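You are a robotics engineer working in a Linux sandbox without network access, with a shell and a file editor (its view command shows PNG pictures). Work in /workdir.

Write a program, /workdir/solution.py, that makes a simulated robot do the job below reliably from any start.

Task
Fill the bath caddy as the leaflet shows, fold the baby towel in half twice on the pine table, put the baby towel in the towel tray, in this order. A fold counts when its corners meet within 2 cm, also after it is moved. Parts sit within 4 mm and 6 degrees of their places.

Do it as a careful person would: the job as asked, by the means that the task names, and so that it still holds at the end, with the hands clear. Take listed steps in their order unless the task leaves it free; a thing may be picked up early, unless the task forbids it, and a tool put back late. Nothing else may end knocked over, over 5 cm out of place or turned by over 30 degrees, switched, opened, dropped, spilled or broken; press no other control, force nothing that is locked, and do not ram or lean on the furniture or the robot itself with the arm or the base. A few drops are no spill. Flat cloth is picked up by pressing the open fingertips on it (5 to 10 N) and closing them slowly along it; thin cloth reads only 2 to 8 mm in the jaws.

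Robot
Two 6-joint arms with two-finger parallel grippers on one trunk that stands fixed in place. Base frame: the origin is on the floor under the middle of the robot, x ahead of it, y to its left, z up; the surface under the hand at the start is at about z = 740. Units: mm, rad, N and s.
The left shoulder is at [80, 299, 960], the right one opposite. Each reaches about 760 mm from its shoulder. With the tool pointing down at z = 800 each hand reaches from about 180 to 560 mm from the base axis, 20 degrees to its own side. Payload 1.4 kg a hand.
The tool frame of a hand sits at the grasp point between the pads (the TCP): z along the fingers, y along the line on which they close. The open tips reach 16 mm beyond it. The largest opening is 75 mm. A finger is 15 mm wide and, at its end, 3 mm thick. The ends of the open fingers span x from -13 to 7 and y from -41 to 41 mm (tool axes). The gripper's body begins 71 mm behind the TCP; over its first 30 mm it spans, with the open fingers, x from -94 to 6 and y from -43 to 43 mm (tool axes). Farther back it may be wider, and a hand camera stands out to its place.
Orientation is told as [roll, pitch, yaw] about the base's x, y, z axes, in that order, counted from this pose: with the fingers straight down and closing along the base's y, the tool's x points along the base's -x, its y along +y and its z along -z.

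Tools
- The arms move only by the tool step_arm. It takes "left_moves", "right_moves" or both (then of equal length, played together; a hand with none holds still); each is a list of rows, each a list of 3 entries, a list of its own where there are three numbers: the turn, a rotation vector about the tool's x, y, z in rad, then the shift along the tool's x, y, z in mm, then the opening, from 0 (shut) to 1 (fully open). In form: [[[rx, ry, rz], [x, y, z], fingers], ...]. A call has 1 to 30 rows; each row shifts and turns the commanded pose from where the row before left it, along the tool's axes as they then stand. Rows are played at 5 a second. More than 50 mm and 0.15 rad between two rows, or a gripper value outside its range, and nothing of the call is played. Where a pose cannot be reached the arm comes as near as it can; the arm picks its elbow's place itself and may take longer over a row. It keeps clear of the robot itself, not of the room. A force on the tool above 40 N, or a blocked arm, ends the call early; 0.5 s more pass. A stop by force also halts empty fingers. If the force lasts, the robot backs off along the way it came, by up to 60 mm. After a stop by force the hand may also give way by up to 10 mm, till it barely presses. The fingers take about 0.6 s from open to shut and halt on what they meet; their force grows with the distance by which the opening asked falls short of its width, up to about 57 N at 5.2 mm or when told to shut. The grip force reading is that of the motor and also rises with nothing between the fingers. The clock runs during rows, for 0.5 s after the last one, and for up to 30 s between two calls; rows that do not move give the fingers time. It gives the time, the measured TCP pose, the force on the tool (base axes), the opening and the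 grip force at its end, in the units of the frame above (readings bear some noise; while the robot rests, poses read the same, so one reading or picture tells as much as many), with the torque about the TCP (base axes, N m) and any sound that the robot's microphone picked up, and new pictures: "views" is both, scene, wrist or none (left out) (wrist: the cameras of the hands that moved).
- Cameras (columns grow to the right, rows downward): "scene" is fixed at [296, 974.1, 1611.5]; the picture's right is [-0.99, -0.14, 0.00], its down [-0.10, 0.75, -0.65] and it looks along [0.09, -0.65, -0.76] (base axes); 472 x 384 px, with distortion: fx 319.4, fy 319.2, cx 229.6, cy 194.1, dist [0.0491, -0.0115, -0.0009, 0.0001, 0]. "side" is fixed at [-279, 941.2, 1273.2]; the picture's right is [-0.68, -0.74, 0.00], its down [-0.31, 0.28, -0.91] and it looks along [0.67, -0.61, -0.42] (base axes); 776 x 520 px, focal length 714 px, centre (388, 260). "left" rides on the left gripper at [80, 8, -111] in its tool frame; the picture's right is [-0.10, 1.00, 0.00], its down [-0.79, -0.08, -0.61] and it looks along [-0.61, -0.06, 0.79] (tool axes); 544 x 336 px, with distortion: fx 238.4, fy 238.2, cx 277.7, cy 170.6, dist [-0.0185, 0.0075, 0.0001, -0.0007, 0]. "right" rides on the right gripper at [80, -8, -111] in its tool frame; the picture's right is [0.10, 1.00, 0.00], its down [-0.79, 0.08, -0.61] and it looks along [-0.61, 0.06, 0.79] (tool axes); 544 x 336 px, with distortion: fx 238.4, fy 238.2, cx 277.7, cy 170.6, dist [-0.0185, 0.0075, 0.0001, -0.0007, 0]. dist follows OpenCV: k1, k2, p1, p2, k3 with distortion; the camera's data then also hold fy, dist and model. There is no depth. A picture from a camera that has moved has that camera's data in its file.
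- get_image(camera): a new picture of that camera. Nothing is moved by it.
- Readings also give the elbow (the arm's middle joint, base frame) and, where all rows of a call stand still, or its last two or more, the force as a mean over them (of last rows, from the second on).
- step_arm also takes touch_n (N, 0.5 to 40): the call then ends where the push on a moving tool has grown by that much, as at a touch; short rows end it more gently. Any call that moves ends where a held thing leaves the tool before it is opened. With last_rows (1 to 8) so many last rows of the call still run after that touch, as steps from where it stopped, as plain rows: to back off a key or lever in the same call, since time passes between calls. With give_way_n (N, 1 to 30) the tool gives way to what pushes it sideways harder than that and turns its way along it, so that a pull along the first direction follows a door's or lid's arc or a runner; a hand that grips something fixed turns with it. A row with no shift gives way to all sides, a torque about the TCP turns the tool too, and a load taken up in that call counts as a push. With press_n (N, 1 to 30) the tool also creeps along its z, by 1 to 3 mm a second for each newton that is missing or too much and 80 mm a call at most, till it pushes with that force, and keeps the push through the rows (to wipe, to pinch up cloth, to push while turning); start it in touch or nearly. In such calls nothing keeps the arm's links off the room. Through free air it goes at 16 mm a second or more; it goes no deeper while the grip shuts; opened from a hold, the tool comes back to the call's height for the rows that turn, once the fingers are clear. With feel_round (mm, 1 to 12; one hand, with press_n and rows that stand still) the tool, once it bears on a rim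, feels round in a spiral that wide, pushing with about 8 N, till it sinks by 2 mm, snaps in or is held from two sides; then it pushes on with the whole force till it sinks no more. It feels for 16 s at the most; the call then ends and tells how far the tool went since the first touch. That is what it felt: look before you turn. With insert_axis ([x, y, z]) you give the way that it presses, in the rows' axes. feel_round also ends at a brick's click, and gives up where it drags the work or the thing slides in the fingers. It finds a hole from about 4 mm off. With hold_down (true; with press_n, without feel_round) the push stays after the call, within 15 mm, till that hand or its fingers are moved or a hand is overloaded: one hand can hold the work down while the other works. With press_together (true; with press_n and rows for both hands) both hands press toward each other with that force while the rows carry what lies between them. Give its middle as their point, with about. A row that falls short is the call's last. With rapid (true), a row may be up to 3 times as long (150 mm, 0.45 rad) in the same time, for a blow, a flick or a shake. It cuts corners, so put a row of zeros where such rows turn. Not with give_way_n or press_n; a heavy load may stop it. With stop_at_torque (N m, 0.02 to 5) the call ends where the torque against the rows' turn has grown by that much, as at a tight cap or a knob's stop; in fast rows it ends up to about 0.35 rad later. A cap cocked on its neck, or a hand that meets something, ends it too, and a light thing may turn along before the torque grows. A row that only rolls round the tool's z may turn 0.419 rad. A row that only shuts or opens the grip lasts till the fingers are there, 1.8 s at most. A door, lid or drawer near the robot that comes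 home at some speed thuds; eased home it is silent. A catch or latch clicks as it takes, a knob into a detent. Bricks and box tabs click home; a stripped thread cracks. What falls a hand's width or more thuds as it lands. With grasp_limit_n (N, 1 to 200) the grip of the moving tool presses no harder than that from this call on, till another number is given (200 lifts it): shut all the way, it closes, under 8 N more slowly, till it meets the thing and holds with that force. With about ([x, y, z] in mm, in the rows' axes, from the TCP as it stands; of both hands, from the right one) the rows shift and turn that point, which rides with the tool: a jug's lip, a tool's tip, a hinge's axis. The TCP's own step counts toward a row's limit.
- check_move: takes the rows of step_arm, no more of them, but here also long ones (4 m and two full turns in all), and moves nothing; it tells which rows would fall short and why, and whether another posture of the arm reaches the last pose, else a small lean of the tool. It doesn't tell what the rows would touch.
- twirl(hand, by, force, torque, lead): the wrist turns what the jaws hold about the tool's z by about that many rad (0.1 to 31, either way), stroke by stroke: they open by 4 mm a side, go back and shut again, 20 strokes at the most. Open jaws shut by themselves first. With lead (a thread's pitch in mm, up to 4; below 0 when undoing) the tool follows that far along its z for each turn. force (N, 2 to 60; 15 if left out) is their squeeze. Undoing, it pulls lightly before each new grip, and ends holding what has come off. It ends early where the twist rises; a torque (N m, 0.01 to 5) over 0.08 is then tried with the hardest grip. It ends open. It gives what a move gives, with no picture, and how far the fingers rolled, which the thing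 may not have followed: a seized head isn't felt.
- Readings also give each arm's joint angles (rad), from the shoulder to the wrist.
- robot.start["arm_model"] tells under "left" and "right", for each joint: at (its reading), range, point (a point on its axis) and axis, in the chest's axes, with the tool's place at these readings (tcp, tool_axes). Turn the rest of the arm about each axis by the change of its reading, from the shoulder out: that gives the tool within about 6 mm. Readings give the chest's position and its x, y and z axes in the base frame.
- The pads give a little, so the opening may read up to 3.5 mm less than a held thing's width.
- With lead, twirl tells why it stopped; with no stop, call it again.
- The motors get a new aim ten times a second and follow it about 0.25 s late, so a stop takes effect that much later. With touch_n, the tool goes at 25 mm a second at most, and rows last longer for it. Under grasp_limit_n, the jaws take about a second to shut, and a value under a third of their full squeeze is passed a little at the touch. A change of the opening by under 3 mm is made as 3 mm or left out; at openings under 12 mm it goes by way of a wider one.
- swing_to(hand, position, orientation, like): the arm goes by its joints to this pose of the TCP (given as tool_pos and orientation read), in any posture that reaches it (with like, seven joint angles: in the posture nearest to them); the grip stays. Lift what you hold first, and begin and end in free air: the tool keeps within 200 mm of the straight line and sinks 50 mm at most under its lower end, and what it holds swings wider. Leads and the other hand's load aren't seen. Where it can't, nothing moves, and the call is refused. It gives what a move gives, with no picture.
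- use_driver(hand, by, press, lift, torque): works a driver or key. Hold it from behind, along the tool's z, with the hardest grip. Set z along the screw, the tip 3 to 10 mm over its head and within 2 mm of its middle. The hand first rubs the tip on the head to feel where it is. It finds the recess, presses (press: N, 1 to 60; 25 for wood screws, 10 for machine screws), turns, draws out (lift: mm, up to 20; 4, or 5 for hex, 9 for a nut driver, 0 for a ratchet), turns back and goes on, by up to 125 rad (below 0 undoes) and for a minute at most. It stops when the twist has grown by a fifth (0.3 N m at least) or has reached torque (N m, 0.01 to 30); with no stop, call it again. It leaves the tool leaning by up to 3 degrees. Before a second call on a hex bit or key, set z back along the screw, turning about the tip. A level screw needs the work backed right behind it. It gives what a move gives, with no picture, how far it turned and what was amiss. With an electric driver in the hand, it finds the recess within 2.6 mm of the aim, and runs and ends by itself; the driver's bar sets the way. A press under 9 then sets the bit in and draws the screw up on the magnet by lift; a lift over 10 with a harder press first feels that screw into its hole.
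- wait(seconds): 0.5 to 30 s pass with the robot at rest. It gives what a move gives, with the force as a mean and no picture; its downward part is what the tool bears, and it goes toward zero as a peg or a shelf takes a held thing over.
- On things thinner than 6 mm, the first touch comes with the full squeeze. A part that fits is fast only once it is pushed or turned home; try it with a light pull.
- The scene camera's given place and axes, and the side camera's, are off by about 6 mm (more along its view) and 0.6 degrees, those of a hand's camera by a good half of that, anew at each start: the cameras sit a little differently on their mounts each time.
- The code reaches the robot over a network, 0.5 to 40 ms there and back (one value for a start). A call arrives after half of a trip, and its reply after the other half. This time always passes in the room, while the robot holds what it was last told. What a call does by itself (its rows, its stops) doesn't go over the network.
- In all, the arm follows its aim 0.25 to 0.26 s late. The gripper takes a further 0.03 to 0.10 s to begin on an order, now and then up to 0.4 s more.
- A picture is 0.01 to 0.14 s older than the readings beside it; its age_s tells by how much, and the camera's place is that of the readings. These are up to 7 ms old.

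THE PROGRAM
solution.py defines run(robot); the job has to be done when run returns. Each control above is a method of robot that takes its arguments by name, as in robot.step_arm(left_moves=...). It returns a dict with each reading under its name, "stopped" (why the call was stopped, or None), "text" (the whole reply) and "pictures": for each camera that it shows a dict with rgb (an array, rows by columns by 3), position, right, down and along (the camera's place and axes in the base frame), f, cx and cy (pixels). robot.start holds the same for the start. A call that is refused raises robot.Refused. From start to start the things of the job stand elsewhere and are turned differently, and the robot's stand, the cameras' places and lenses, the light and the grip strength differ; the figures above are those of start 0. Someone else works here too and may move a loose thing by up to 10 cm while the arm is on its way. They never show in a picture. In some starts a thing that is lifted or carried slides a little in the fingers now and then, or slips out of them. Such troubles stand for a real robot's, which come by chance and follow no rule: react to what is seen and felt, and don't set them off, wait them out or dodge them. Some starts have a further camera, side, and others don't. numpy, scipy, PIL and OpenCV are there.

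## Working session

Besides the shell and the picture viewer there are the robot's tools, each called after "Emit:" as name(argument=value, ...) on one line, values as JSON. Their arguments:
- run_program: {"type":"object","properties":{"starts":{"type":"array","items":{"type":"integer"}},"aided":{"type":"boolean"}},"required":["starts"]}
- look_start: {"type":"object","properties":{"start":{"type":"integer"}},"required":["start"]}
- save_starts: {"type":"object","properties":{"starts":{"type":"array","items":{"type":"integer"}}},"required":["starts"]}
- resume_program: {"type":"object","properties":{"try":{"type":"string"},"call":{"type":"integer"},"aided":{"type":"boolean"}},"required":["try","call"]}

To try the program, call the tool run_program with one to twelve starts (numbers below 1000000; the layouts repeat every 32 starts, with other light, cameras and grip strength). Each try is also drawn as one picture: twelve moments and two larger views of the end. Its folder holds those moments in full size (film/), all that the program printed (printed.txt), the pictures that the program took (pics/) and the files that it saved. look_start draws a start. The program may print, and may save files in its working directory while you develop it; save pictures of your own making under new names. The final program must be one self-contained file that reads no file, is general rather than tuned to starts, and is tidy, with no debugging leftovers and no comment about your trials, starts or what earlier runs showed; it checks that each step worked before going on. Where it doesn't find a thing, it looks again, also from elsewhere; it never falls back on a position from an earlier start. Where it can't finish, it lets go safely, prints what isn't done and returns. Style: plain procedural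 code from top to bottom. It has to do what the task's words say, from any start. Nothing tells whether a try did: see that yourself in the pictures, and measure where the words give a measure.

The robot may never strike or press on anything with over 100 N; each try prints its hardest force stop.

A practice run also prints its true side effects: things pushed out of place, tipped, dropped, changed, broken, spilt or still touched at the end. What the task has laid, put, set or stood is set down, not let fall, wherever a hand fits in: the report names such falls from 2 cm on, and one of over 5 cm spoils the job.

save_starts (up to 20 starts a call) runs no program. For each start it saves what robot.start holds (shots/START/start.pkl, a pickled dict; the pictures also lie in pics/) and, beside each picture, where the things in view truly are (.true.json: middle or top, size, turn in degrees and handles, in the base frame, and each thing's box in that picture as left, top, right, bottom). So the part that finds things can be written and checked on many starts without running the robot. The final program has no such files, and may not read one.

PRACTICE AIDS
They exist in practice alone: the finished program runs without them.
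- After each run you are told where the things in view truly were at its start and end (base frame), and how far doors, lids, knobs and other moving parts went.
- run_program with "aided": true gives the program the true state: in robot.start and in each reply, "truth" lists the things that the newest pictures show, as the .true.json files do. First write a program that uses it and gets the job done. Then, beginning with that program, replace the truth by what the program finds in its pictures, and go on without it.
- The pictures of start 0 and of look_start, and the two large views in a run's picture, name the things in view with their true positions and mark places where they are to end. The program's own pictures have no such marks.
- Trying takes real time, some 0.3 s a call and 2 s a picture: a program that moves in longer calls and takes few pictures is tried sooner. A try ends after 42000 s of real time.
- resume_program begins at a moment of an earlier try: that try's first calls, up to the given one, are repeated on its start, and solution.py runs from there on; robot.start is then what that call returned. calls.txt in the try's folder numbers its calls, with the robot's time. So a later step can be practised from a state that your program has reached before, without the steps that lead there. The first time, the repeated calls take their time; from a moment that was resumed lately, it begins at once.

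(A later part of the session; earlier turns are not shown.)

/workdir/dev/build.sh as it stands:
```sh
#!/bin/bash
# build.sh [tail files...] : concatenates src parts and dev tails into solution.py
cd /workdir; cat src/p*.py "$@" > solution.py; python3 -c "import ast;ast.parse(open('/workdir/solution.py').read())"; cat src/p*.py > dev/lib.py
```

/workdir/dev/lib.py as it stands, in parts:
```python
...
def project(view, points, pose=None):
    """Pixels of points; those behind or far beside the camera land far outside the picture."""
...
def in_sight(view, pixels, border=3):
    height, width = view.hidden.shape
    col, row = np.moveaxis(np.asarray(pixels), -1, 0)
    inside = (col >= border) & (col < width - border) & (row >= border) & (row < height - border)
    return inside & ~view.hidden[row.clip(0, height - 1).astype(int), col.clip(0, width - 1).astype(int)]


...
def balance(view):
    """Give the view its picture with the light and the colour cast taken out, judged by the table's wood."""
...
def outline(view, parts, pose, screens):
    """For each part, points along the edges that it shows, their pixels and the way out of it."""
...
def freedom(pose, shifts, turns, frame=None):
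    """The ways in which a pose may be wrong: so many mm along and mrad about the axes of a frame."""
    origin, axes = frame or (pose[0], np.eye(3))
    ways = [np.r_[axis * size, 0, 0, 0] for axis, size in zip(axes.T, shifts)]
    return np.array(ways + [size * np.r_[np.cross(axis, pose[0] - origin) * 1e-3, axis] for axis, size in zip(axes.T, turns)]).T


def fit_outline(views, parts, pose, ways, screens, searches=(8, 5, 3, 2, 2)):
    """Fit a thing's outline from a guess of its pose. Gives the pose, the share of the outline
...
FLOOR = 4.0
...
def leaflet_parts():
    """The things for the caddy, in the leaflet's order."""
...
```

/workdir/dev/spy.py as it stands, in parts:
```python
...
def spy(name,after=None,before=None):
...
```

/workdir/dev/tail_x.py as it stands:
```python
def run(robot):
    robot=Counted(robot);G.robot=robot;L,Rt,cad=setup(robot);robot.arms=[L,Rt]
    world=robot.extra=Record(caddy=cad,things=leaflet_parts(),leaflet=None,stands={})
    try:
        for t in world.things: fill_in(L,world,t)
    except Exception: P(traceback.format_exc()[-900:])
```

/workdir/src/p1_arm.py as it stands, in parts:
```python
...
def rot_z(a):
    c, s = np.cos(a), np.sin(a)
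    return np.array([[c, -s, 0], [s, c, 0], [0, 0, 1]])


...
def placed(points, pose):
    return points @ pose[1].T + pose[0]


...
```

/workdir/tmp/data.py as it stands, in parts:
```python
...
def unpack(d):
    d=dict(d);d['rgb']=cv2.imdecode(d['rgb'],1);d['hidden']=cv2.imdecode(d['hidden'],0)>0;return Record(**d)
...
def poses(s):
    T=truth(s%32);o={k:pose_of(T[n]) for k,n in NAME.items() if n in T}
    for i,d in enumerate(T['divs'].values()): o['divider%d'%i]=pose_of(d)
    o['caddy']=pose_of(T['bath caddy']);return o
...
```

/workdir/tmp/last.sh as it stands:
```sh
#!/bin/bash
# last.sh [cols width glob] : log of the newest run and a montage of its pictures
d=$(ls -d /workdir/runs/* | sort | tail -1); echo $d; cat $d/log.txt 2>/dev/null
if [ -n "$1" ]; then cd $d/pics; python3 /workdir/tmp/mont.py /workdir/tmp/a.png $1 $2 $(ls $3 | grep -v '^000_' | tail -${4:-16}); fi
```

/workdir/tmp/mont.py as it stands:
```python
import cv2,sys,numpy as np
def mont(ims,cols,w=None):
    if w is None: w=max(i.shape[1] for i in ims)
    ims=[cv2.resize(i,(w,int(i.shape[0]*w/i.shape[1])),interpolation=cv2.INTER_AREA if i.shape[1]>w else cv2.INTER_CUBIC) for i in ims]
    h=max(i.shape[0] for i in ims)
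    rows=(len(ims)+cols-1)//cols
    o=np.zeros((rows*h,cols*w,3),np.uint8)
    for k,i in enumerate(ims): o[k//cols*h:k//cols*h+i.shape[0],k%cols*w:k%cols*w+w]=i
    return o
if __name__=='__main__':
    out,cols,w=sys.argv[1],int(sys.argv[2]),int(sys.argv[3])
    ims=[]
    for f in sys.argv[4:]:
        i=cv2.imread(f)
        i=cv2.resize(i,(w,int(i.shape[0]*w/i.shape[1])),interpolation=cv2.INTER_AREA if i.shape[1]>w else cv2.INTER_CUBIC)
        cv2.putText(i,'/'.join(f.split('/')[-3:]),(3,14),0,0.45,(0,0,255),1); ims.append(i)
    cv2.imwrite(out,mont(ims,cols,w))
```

```bash
cd /workdir && tmp/last.sh | head -150
```

```text
/workdir/runs/045_start10
L [ -0.3   3.    6.2 -34.9  -8.9  51.9] [-5.6 -3.5  5. ] [  81.4   10.4 -112. ] [[-0.8  2.3 -0.9 -1.5 -0.9 -1. ]
 [ 0.8 -1.4  0.5  1.1  1.3  0.8]] [510.5 409.3 740. ]
R [ -9.3  20.5  -9.3 -14.8  -0.5 -38.3] [-7.3  0.4  3.9] [  82.3   -8.4 -108.4] [[-0.4 -1.6 -4.3 -3.5 -0.3 -0.2]
 [ 1.3  0.6  3.1  2.3  2.5  0.2]] [510.5 409.4 740. ]
== first divider mark 53
survey 94 [('first', 'e-2,1,-1 y0 t0/0'), ('secon', 'None'), ('soap', 'e-1,-0,-1 y-2 t0/0'), ('cream', 'e0,4,4 t0/0'), ('duck', 'e-0,0,2 y-2 t0/0'), ('bath ', 'e1,4,2 t0/0'), ('shamp', 'e-1,1,4 t0/0'), ('body ', 'e3,2,-0 t0/0'), ('massa', 'e-1,0,1 t0/0'), ('therm', 'e2,0,0 t0/0'), ('hairb', 'None')] [740. 550. 740.]
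PLAN 94 first divider final c1 (0, 18) l0.1 [315.7 674.1 745.1]
  refit 97 first divider True s0.70 n51 e-0,1,-1 y0 t0/0
  refit 100 first divider True s0.82 n59 e1,-0,-1 y1 t0/0
  move 102 [ 1.3 -0.4 -3. ]
  refit 104 first divider True s0.74 n69 e2,-0,-1 y1 t0/0
  move 106 [ 1.7 -0.   0.4]
 picked 107 True w 3.4
  hand 110 ['s0.72 n50', 's0.69 n48'] e1,-1,-2 y1 t1/1 d [-0.4 -0.3 -0.7] [-5.2  2.4  0.7] w 3.4
  hand 113 ['s0.59 n50', 's0.59 n50'] e4,-2,-3 y0 t0/0 d [-0.  -0.2  0. ] [ 1.1 -0.7  0.2] w 3.4
  caddy cs1.00 n216 (array([-0.3, -1.7,  1.1]), array([ 4.6, -1.6, -1.6]))
  hand 116 ['s0.46 n50', 's0.47 n49'] e4,-0,-3 y1 t0/0 d [-0.3 -0.1 -0.1] [1.2 0.1 2.1] w 3.4
  caddy cs0.98 n198 (array([0.2, 0.9, 0.3]), array([-3.5, -3.8,  3.5]))
  move 120 [-1.7 -4.5 -3. ]
  hand 122 ['s0.60 n50', 's0.61 n49'] e4,-0,-3 y1 t1/1 d [-0.3 -0.1  0.1] [ 1.4 -3.  -0.6] w 3.4
  caddy cs1.00 n192 (array([-0.8, -0.7, -0.2]), array([ 0.9,  1.9, -2.6]))
  move 124 [-0.1 -0.6  0.7]
  hand 126 ['s0.59 n50', 's0.61 n48'] e4,-1,-3 y0 t0/0 d [ 0.1 -0.   0.1] [ 0.3  0.4 -0.3] w 3.4
  caddy cs1.00 n191 (array([0.3, 0.2, 0.1]), array([0.7, 1.6, 1. ]))
 letgo 129 z 16.7 [0.3, -1.0, 9.8]
  caddy cs0.99 n186 (array([-0.3,  0.2,  0.5]), array([ 2.5, -0.6,  0.6]))
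 SITS 133 first divider True s0.70 n60 (array([ 2. ,  2.5, -0. ]), 178) TRUE off [-0. -5. 15.] yaw 0 tilt 25
== second divider mark 133
survey 174 [('secon', 'e-2,-0,-2 y3 t0/0'), ('soap', 'e0,-0,-1 y-2 t0/0'), ('cream', 'e2,4,2 t0/0'), ('duck', 'e-0,1,3 y-2 t0/0'), ('bath ', 'e2,4,2 t0/0'), ('shamp', 'e-1,1,4 t0/0'), ('body ', 'e2,3,0 t0/0'), ('massa', 'e-1,0,2 t0/0'), ('therm', 'e2,1,0 t0/0'), ('hairb', 'None')] [740. 550. 740.]
PLAN 174 second divider final c1 (0, 18) l0.0 [323.3 618.9 743.5]
  refit 177 second divider True s0.72 n49 e-0,-1,-3 y0 t0/0
  refit 180 second divider True s0.85 n58 e1,-1,-2 y0 t0/0
  move 181 [ 0.9 -0.9 -1.3]
  refit 183 second divider True s0.74 n68 e-0,-1,-3 y1 t0/0
  move 184 [ 1.  -0.1 -1.1]
 picked 185 True w 3.4
  hand 188 ['s0.60 n48', 's0.60 n47'] e1,-2,-3 y1 t1/0 d [-0.9 -0.7 -0.9] [-2.2  5.8 -1.7] w 3.4
  hand 191 ['s0.51 n47', 's0.51 n47'] e3,-1,-4 y-0 t0/1 d [-0.1 -0.1 -0.1] [ 0.2  2.  -0.9] w 3.4
  caddy cs1.00 n205 (array([-0.6, -0.8,  1.2]), array([ 0.1, -0.6, -1.1]))
  hand 194 ['s0.51 n46', 's0.51 n46'] e3,-0,-4 y0 t0/0 d [-0.1 -0.1  0. ] [ 0.6 -0.3  0.6] w 3.4
  caddy cs0.99 n190 (array([0.2, 1.4, 0.1]), array([ 3.1, -3.9,  3.1]))
  move 198 [0.4 1.7 1. ]
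  hand 200 ['s0.53 n47', 's0.53 n47'] e3,-1,-4 y0 t0/1 d [ 0.  -0.   0.1] [0.9 0.2 0.1] w 3.4
  caddy cs1.00 n185 (array([ 0.2, -1.1, -0.1]), array([-3.6, -0.4, -1.4]))
 letgo 202 z 2.3 [0.7, -0.3, 2.6]
  caddy cs1.00 n198 (array([-1.1, -0.1,  0.8]), array([ 0.1, -0.3, -1.4]))
 SITS 206 second divider True s0.84 n63 (array([ 1.3,  0.6, -0.2]), 180) TRUE off [-0. -1.  2.] yaw 0 tilt 0
== soap mark 206
survey 247 [('soap', 'e-0,0,-1 y-4 t0/0'), ('cream', 'e0,3,3 t0/0'), ('duck', 'e-0,1,3 y-2 t0/0'), ('bath ', 'e1,3,3 t0/0'), ('shamp', 'e-1,1,4 t0/0'), ('body ', 'e3,2,1 t0/0'), ('massa', 'e-2,1,-1 t0/0'), ('therm', 'e2,1,1 t0/0'), ('hairb', 'e-0,-3,3 y-3 t0/0')] [740. 550. 740.]
PLAN 247 soap final c3 (0, 0) l0.0 [360.8 499.2 739.4]
  refit 251 soap True s0.73 n59 e-1,2,-2 y1 t0/0
  refit 254 soap True s0.82 n73 e1,3,-4 y1 t0/0
  move 255 [-1.9  2.1 -2.1]
  refit 257 soap True s0.59 n87 e-0,4,-5 y1 t0/0
  move 261 [ 1.3  2.3 -2.1]
 picked 262 True w 35.5
  hand 265 ['s0.87 n67'] e-0,-1,-1 y1 t0/0 d [ 3.6 -0.4 -3.6] [-1.2 -9.8 -2.3] w 35.5
  hand 268 ['s0.94 n66'] e-0,-1,1 y-0 t1/1 d [ 1.   0.2 -1.5] [-0.4 -4.4  2.7] w 35.5
  caddy cs0.97 n104 (array([0.5, 0.5, 2.3]), array([-1.1, 12.1,  0.7]))
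  hand 271 ['s0.93 n60'] e0,-0,2 y0 t1/0 d [ 0.3 -0.  -0.5] [-0.5  3.3  1.6] w 35.5
  caddy cs0.97 n100 (array([0.8, 0.5, 0.2]), array([ 2.3, -2.9, -2.3]))
  move 275 [-0.3 -0.9  0.3]
  hand 277 ['s0.07 n33', 's0.27 n37'] e-0,-0,2 y0 t1/1 d [0. 0. 0.] [0. 0. 0.] w 35.5
  caddy cs0.89 n88 (array([ 0.1, -0.2, -0.6]), array([ 1.7, -5. ,  1.2]))
  move 281 [ 0.5  1.1 -0.4]
  hand 283 ['s0.03 n19', 's0.04 n19'] e0,-1,1 y0 t0/1 d [0. 0. 0.] [0. 0. 0.] w 35.5
  caddy cs0.87 n85 (array([ 0.1, -0.2, -0.5]), array([ 1.4,  3.7, -1.6]))
  move 287 [-0.5 -1.2 -1.1]
  hand 289 ['s0.16 n44', 's0.32 n53'] e1,-1,1 y-0 t1/1 d [0. 0. 0.] [0. 0. 0.] w 35.5
  caddy cs0.85 n86 (array([ 0.3, -0.1,  0.3]), array([-0.3, -0.9,  2.4]))
 letgo 290 z 4.0 [1.5, 0.4, 2.9]
  caddy cs0.97 n109 (array([-1.6,  1.2,  1.3]), array([ 0.8, 10.1,  2.8]))
 SITS 294 soap False s0.66 n77 (array([-3.1,  1.2,  0.3]), 179) TRUE off [-2.   1.   2.5] yaw 0 tilt 0
PLAN 294 soap final c12 (0, 0) l0.1 [479.5 505.1 744.3]
  refit 297 soap True s0.82 n61 e1,9,-3 y1 t0/0
  refit 300 soap True s0.63 n72 e1,10,-4 y1 t0/0
  move 302 [-1.   2.5  0.7]
  refit 304 soap True s0.37 n48 e1,10,-4 y1 t0/0
  move 306 [-0.9  1.  -3.4]
 picked 307 True w 35.5
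  hand 310 ['s0.40 n68', 's0.94 n68'] e-1,-0,2 y1 t3/0 d [10.  -0.1 -8.6] [-1.9 46.9 12.1] w 35.5
  hand 313 ['s0.96 n69'] e0,-0,2 y1 t1/3 d [ 0.3  0.1 -0.4] [-0.1 11.7  1.9] w 35.5
  caddy cs0.96 n90 (array([ 1. , -0. ,  0.8]), array([ 4.1,  7.2, -2.2]))
  hand 316 ['s0.98 n67'] e-0,-1,4 y1 t2/3 d [ 0.4 -0.1 -0.6] [-2.5 15.5 -0.7] w 35.5
  caddy cs0.96 n94 (array([-0.3,  0.1,  0.7]), array([ 0.1,  1.1, -2.6]))
  move 320 [-0.3 -1.4 -1.2]
  hand 322 ['s0.03 n26', 's0.03 n26'] e-0,-0,4 y1 t0/5 d [0. 0. 0.] [0. 0. 0.] w 35.5
  caddy cs0.88 n87 (array([ 0.7, -0.1, -0.3]), array([ 2.1, -4.5,  2.4]))
  move 326 [2.8 5.  0.8]
  hand 328 ['s0.03 n26', 's0.04 n25'] e-1,0,4 y1 t1/4 d [0. 0. 0.] [0. 0. 0.] w 35.5
  caddy cs0.85 n82 (array([0. , 0.2, 0. ]), array([-3.8, -1.6,  2.3]))
  move 332 [-1.8  0.3 -0.6]
  hand 334 ['s0.04 n23', 's0.04 n23'] e-0,-1,3 y1 t0/5 d [0. 0. 0.] [0. 0. 0.] w 35.5
  caddy cs0.89 n88 (array([-0.1, -0.8, -0.2]), array([ 1.8,  0.3, -2.9]))
 letgo 336 z 5.7 [-3.4, 0.2, 7.6]
  caddy cs0.95 n104 (array([0.1, 0.5, 0.7]), array([2.7, 4.6, 0.2]))
 SITS 340 soap False s0.57 n62 (array([-3.7,  1.6,  0.1]), 178) TRUE off [-2.   1.   2.5] yaw 0 tilt 0
PLAN 340 soap final c14 (0, 0) l0.2 [481.6 505.7 744.1]
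  refit 343 soap True s0.63 n63 e2,4,-3 y-1 t0/0
  refit 346 soap True s0.65 n58 e0,6,-3 y-0 t0/0
  move 348 [0.1 0.5 0.5]
  refit 350 soap True s0.17 n28 e0,6,-3 y-0 t0/0
  move 351 [-0.  -0.2 -1.4]
 picked 352 True w 35.5
  hand 355 ['s0.79 n65', 's0.99 n68'] e0,-2,3 y-0 t6/0 d [ 6.2 -0.1 -8.1] [ -4.2 101.9   2.9] w 35.5
  hand 358 ['s0.95 n61'] e-0,-2,3 y1 t1/5 d [ 0.   0.  -0.1] [-1.1  2.   1.1] w 35.5
  caddy cs0.95 n90 (array([-0.6,  0.4,  0.5]), array([ 4. ,  7.3, -1. ]))
  hand 361 ['s0.84 n60'] e-0,-2,4 y-0 t0/6 d [ 0.1  0.  -0. ] [-1.1 -5.7  0.9] w 35.5
  caddy cs0.92 n93 (array([ 0.2, -0.1,  0.5]), array([ 1. , -0.7, -0.8]))
  move 363 [ 0.3 -0.9 -0.5]
  hand 365 ['s0.28 n41', 's0.28 n41'] e-0,-2,4 y0 t0/6 d [0. 0. 0.] [0. 0. 0.] w 35.5
  caddy cs0.83 n81 (array([ 0.5, -0.4, -0.1]), array([ 0.6, -4.6,  2.1]))
  move 369 [-1.9 -0.8 -3.4]
  hand 371 ['s0.32 n37', 's0.32 n37'] e-1,-2,3 y-0 t1/6 d [0. 0. 0.] [0. 0. 0.] w 35.5
  caddy cs0.87 n79 (array([-0.2,  0.9,  0.3]), array([-0.2,  1.5,  2.3]))
  move 375 [-4.   1.2 -4.5]
  hand 377 ['s0.37 n37', 's0.35 n36'] e-0,-1,4 y0 t1/6 d [ 0.  -0.2  0. ] [ 0.5 -0.7 -0.1] w 35.5
  caddy cs0.86 n79 (array([ 0.2, -0.1, -0.1]), array([1.9, 0.5, 0.5]))
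 letgo 379 z 6.3 [-0.1, -1.1, 7.0]
  caddy cs0.92 n106 (array([ 0.2, -0.5,  0.8]), array([ 4.4,  4. , -2. ]))
 SITS 383 soap False s0.67 n50 (array([-3.4,  2.8,  0.7]), 179) TRUE off [-3.   3.   2.5] yaw -1 tilt 0
Traceback (most recent call last):
  File "solution.py", line 1448, in run
    for t in world.things: fill_in(L,world,t)
                           ~~~~~~~^^^^^^^^^^^
  File "solution.py", line 1398, in g
    r=f(*a,**k)
  File "solution.py", line 1325, in fill_in
    moved, plan = next_move(arm, world, thing)
                  ~~~~~~~~~^^^^^^^^^^^^^^^^^^^
  File "solution.py", line 1398, in g
    r=f(*a,**k)
  File "solution.py", line 1060, in next_move
    raise Trouble("no way to grip the " + thing.name + " was found")
<run_path>.Trouble: no way to grip the soap was found
```

```bash
cd /workdir
cat > tmp/ov.py <<'E'
from data import *
from mont import mont
NAMES={'first divider':'caddy divider','second divider':'caddy divider','soap':'baby soap','duck':'little duck','thermometer':'bath thermometer','hairbrush':'baby hairbrush'}
def load(run,n):
    d,T=pickle.load(open(glob.glob('/workdir/runs/%s*/v%d.pkl'%(run,n))[0],'rb'));return balance(unpack(d)),T
def thing(name): return [t for t in leaflet_parts() if name in t.name][0]
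def centre_of(thing):
    pts=np.vstack([p for p,_ in thing.parts]);c=(pts.max(0)+pts.min(0))/2
    return c*[0,0,1]+([3,0,0] if 'brush' in thing.name else 0)
def true_pose(t,T,v):
    c=[x for x in T if x['name']==NAMES.get(t.name,t.name)]
    if not c: return None
    x=min(c,key=lambda x:np.linalg.norm(x['centre']-v.tool[0]));R=rot_z(np.radians(x['yaw']));return np.array(x['centre'])-R@centre_of(t),R
def draw(v,t,poses,z=4,size=(500,420),screens=None):
    im=cv2.resize(v.rgb[...,::-1],None,fx=z,fy=z,interpolation=cv2.INTER_CUBIC)
    for pose,col in zip(poses,[(0,0,255),(0,255,0),(255,0,0)]):
        for (pts,px,out),(_,c) in zip(outline(v,t.parts,pose,screens),t.parts):
            for q in px: cv2.circle(im,np.int32((q+.5)*z-.5).tolist(),1,col,-1)
    c=project(v,placed(centre_of(t),poses[0]))[0]*z
    return cv2.getRectSubPix(im,size,(float(c[0]),float(c[1])))
if __name__=='__main__':
    ims=[]
    for a in sys.argv[2:]:
        n,name=a.split(':');v,T=load(sys.argv[1],int(n));t=thing(name);p=true_pose(t,T,v)
        f=fit_outline([v],t.parts,p,freedom(p,[5,5,3],[5,5,50]),None)
        print(a,f[0][0]-p[0],f[1:]);ims.append(draw(v,t,[p,f[0]]))
    cv2.imwrite('/workdir/tmp/a.png',mont(ims,4))
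E
cd tmp; python3 ov.py 045 100:first 104:first 110:first 126:first 254:soap 257:soap 265:soap 277:soap 294:soap 300:soap 133:first 206:second
```

```text
100:first [ 1.03 -0.21 -0.26] (np.float32(0.71663636), 85)
104:first [ 1.38 -0.14 -1.04] (np.float32(0.6270989), 99)
110:first [ 0.07 -4.14 -1.2 ] (np.float32(0.5173809), 62)
126:first [ 2.25 -3.73 -1.21] (np.float32(0.5510139), 56)
254:soap [ 0.82  3.91 -5.49] (np.float32(0.8155042), 73)
257:soap [-0.04  0.11 -0.05] (np.float32(0.63031787), 90)
265:soap [-0.16 -2.51  1.  ] (np.float32(0.8699681), 70)
277:soap [-0.21  0.73  0.13] (np.float32(0.08894164), 34)
294:soap [-0.38  4.49 -3.76] (np.float32(0.7339523), 76)
300:soap [ 0.74  3.78 -2.92] (np.float32(0.63126874), 75)
133:first [ 1.04 -1.11 -1.09] (np.float32(0.71066254), 94)
206:second [ 1.05 -1.62 -1.53] (np.float32(0.6738633), 84)
```

View /workdir/tmp/a.png

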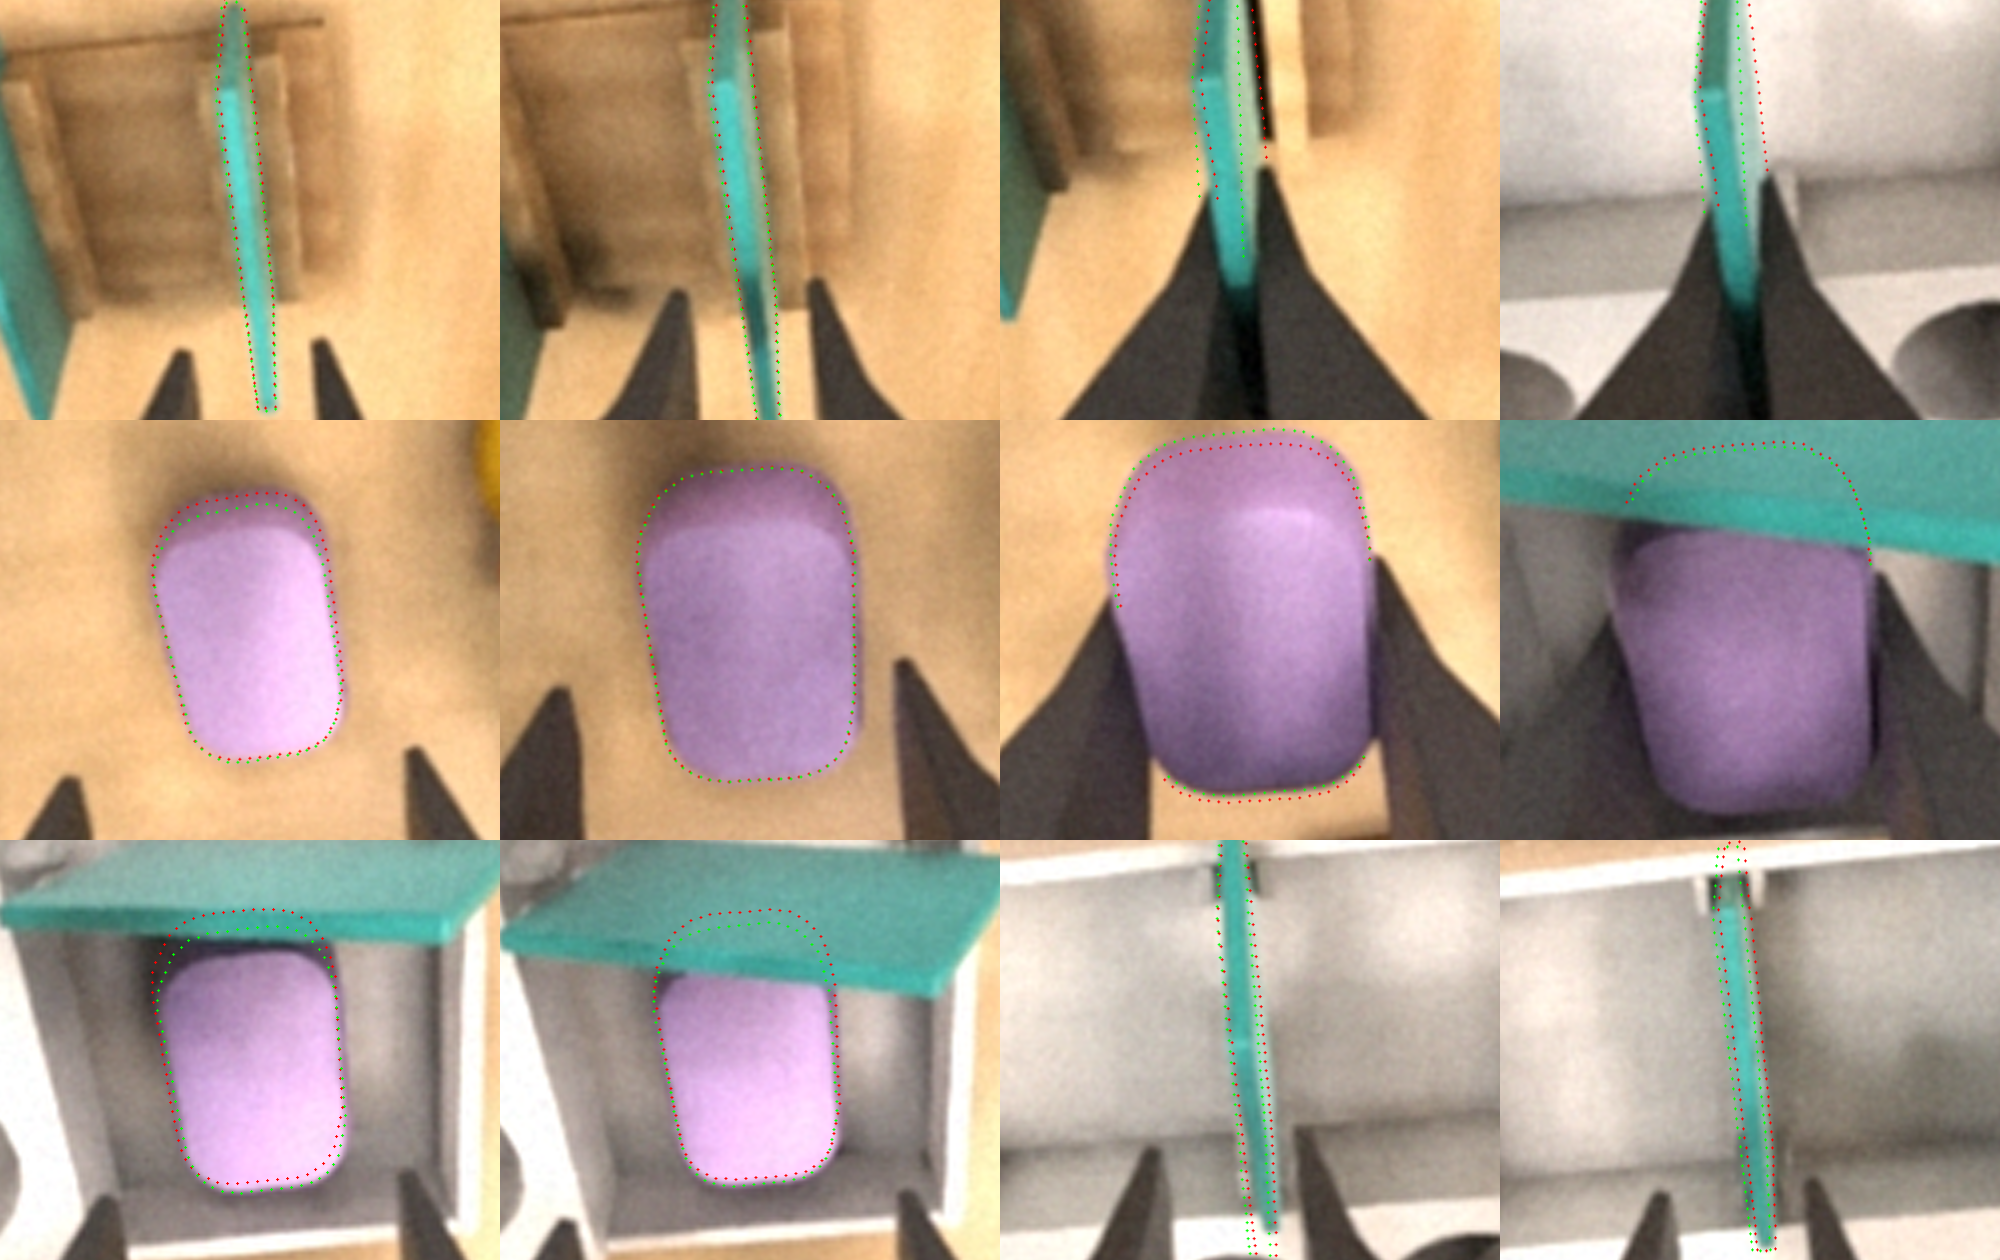

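```bash
cd /workdir/tmp; ls ../runs/045_start10/v*.pkl | sed 's/.*v//;s/.pkl//' | sort -n | tr '\n' ' '; cat > z9.py <<'E'
from ov import *
ns=[int(x) for x in sys.argv[2:]]
V=[load(sys.argv[1],n) for n in ns];ims=[];big=[]
for v,T in V:
    big.append(v.rgb[...,::-1])
    for name in('first','hairb'):
        t=thing(name);p=true_pose(t,T,v)
        if p is None or not in_sight(v,project(v,p[0]+[0,0,30]),5)[0]: continue
        f=fit_outline([v],t.parts,p,freedom(p,[5,5,3],[5,5,50]),None);print(name,f[0][0]-p[0],f[1:]);ims.append(draw(v,t,[f[0]],4,(408,330)))
a,b=mont(big,3,544),mont(ims[:8],4)
cv2.imwrite('a.png',np.vstack([a[:,:1632],b[:,:1632]]))
E
python3 z9.py 045 57 61 65 69
```

```text
4 7 10 13 16 19 22 25 28 33 36 39 42 45 48 51 57 61 65 69 73 77 81 85 89 93 97 100 104 110 113 116 122 126 133 137 141 145 149 153 157 161 165 169 173 177 180 183 188 191 194 200 206 210 214 218 222 226 230 234 238 242 246 251 254 257 265 268 271 277 283 289 294 297 300 304 310 313 316 322 328 334 340 343 346 350 355 358 361 365 371 377 383 first [-1.15  2.48 -2.24] (np.float32(0.646868), 62)
hairb [ 0.22 -1.67  0.34] (np.float32(0.5375877), 53)
first [ 1.24  0.56 -0.03] (np.float32(0.49579805), 53)
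```

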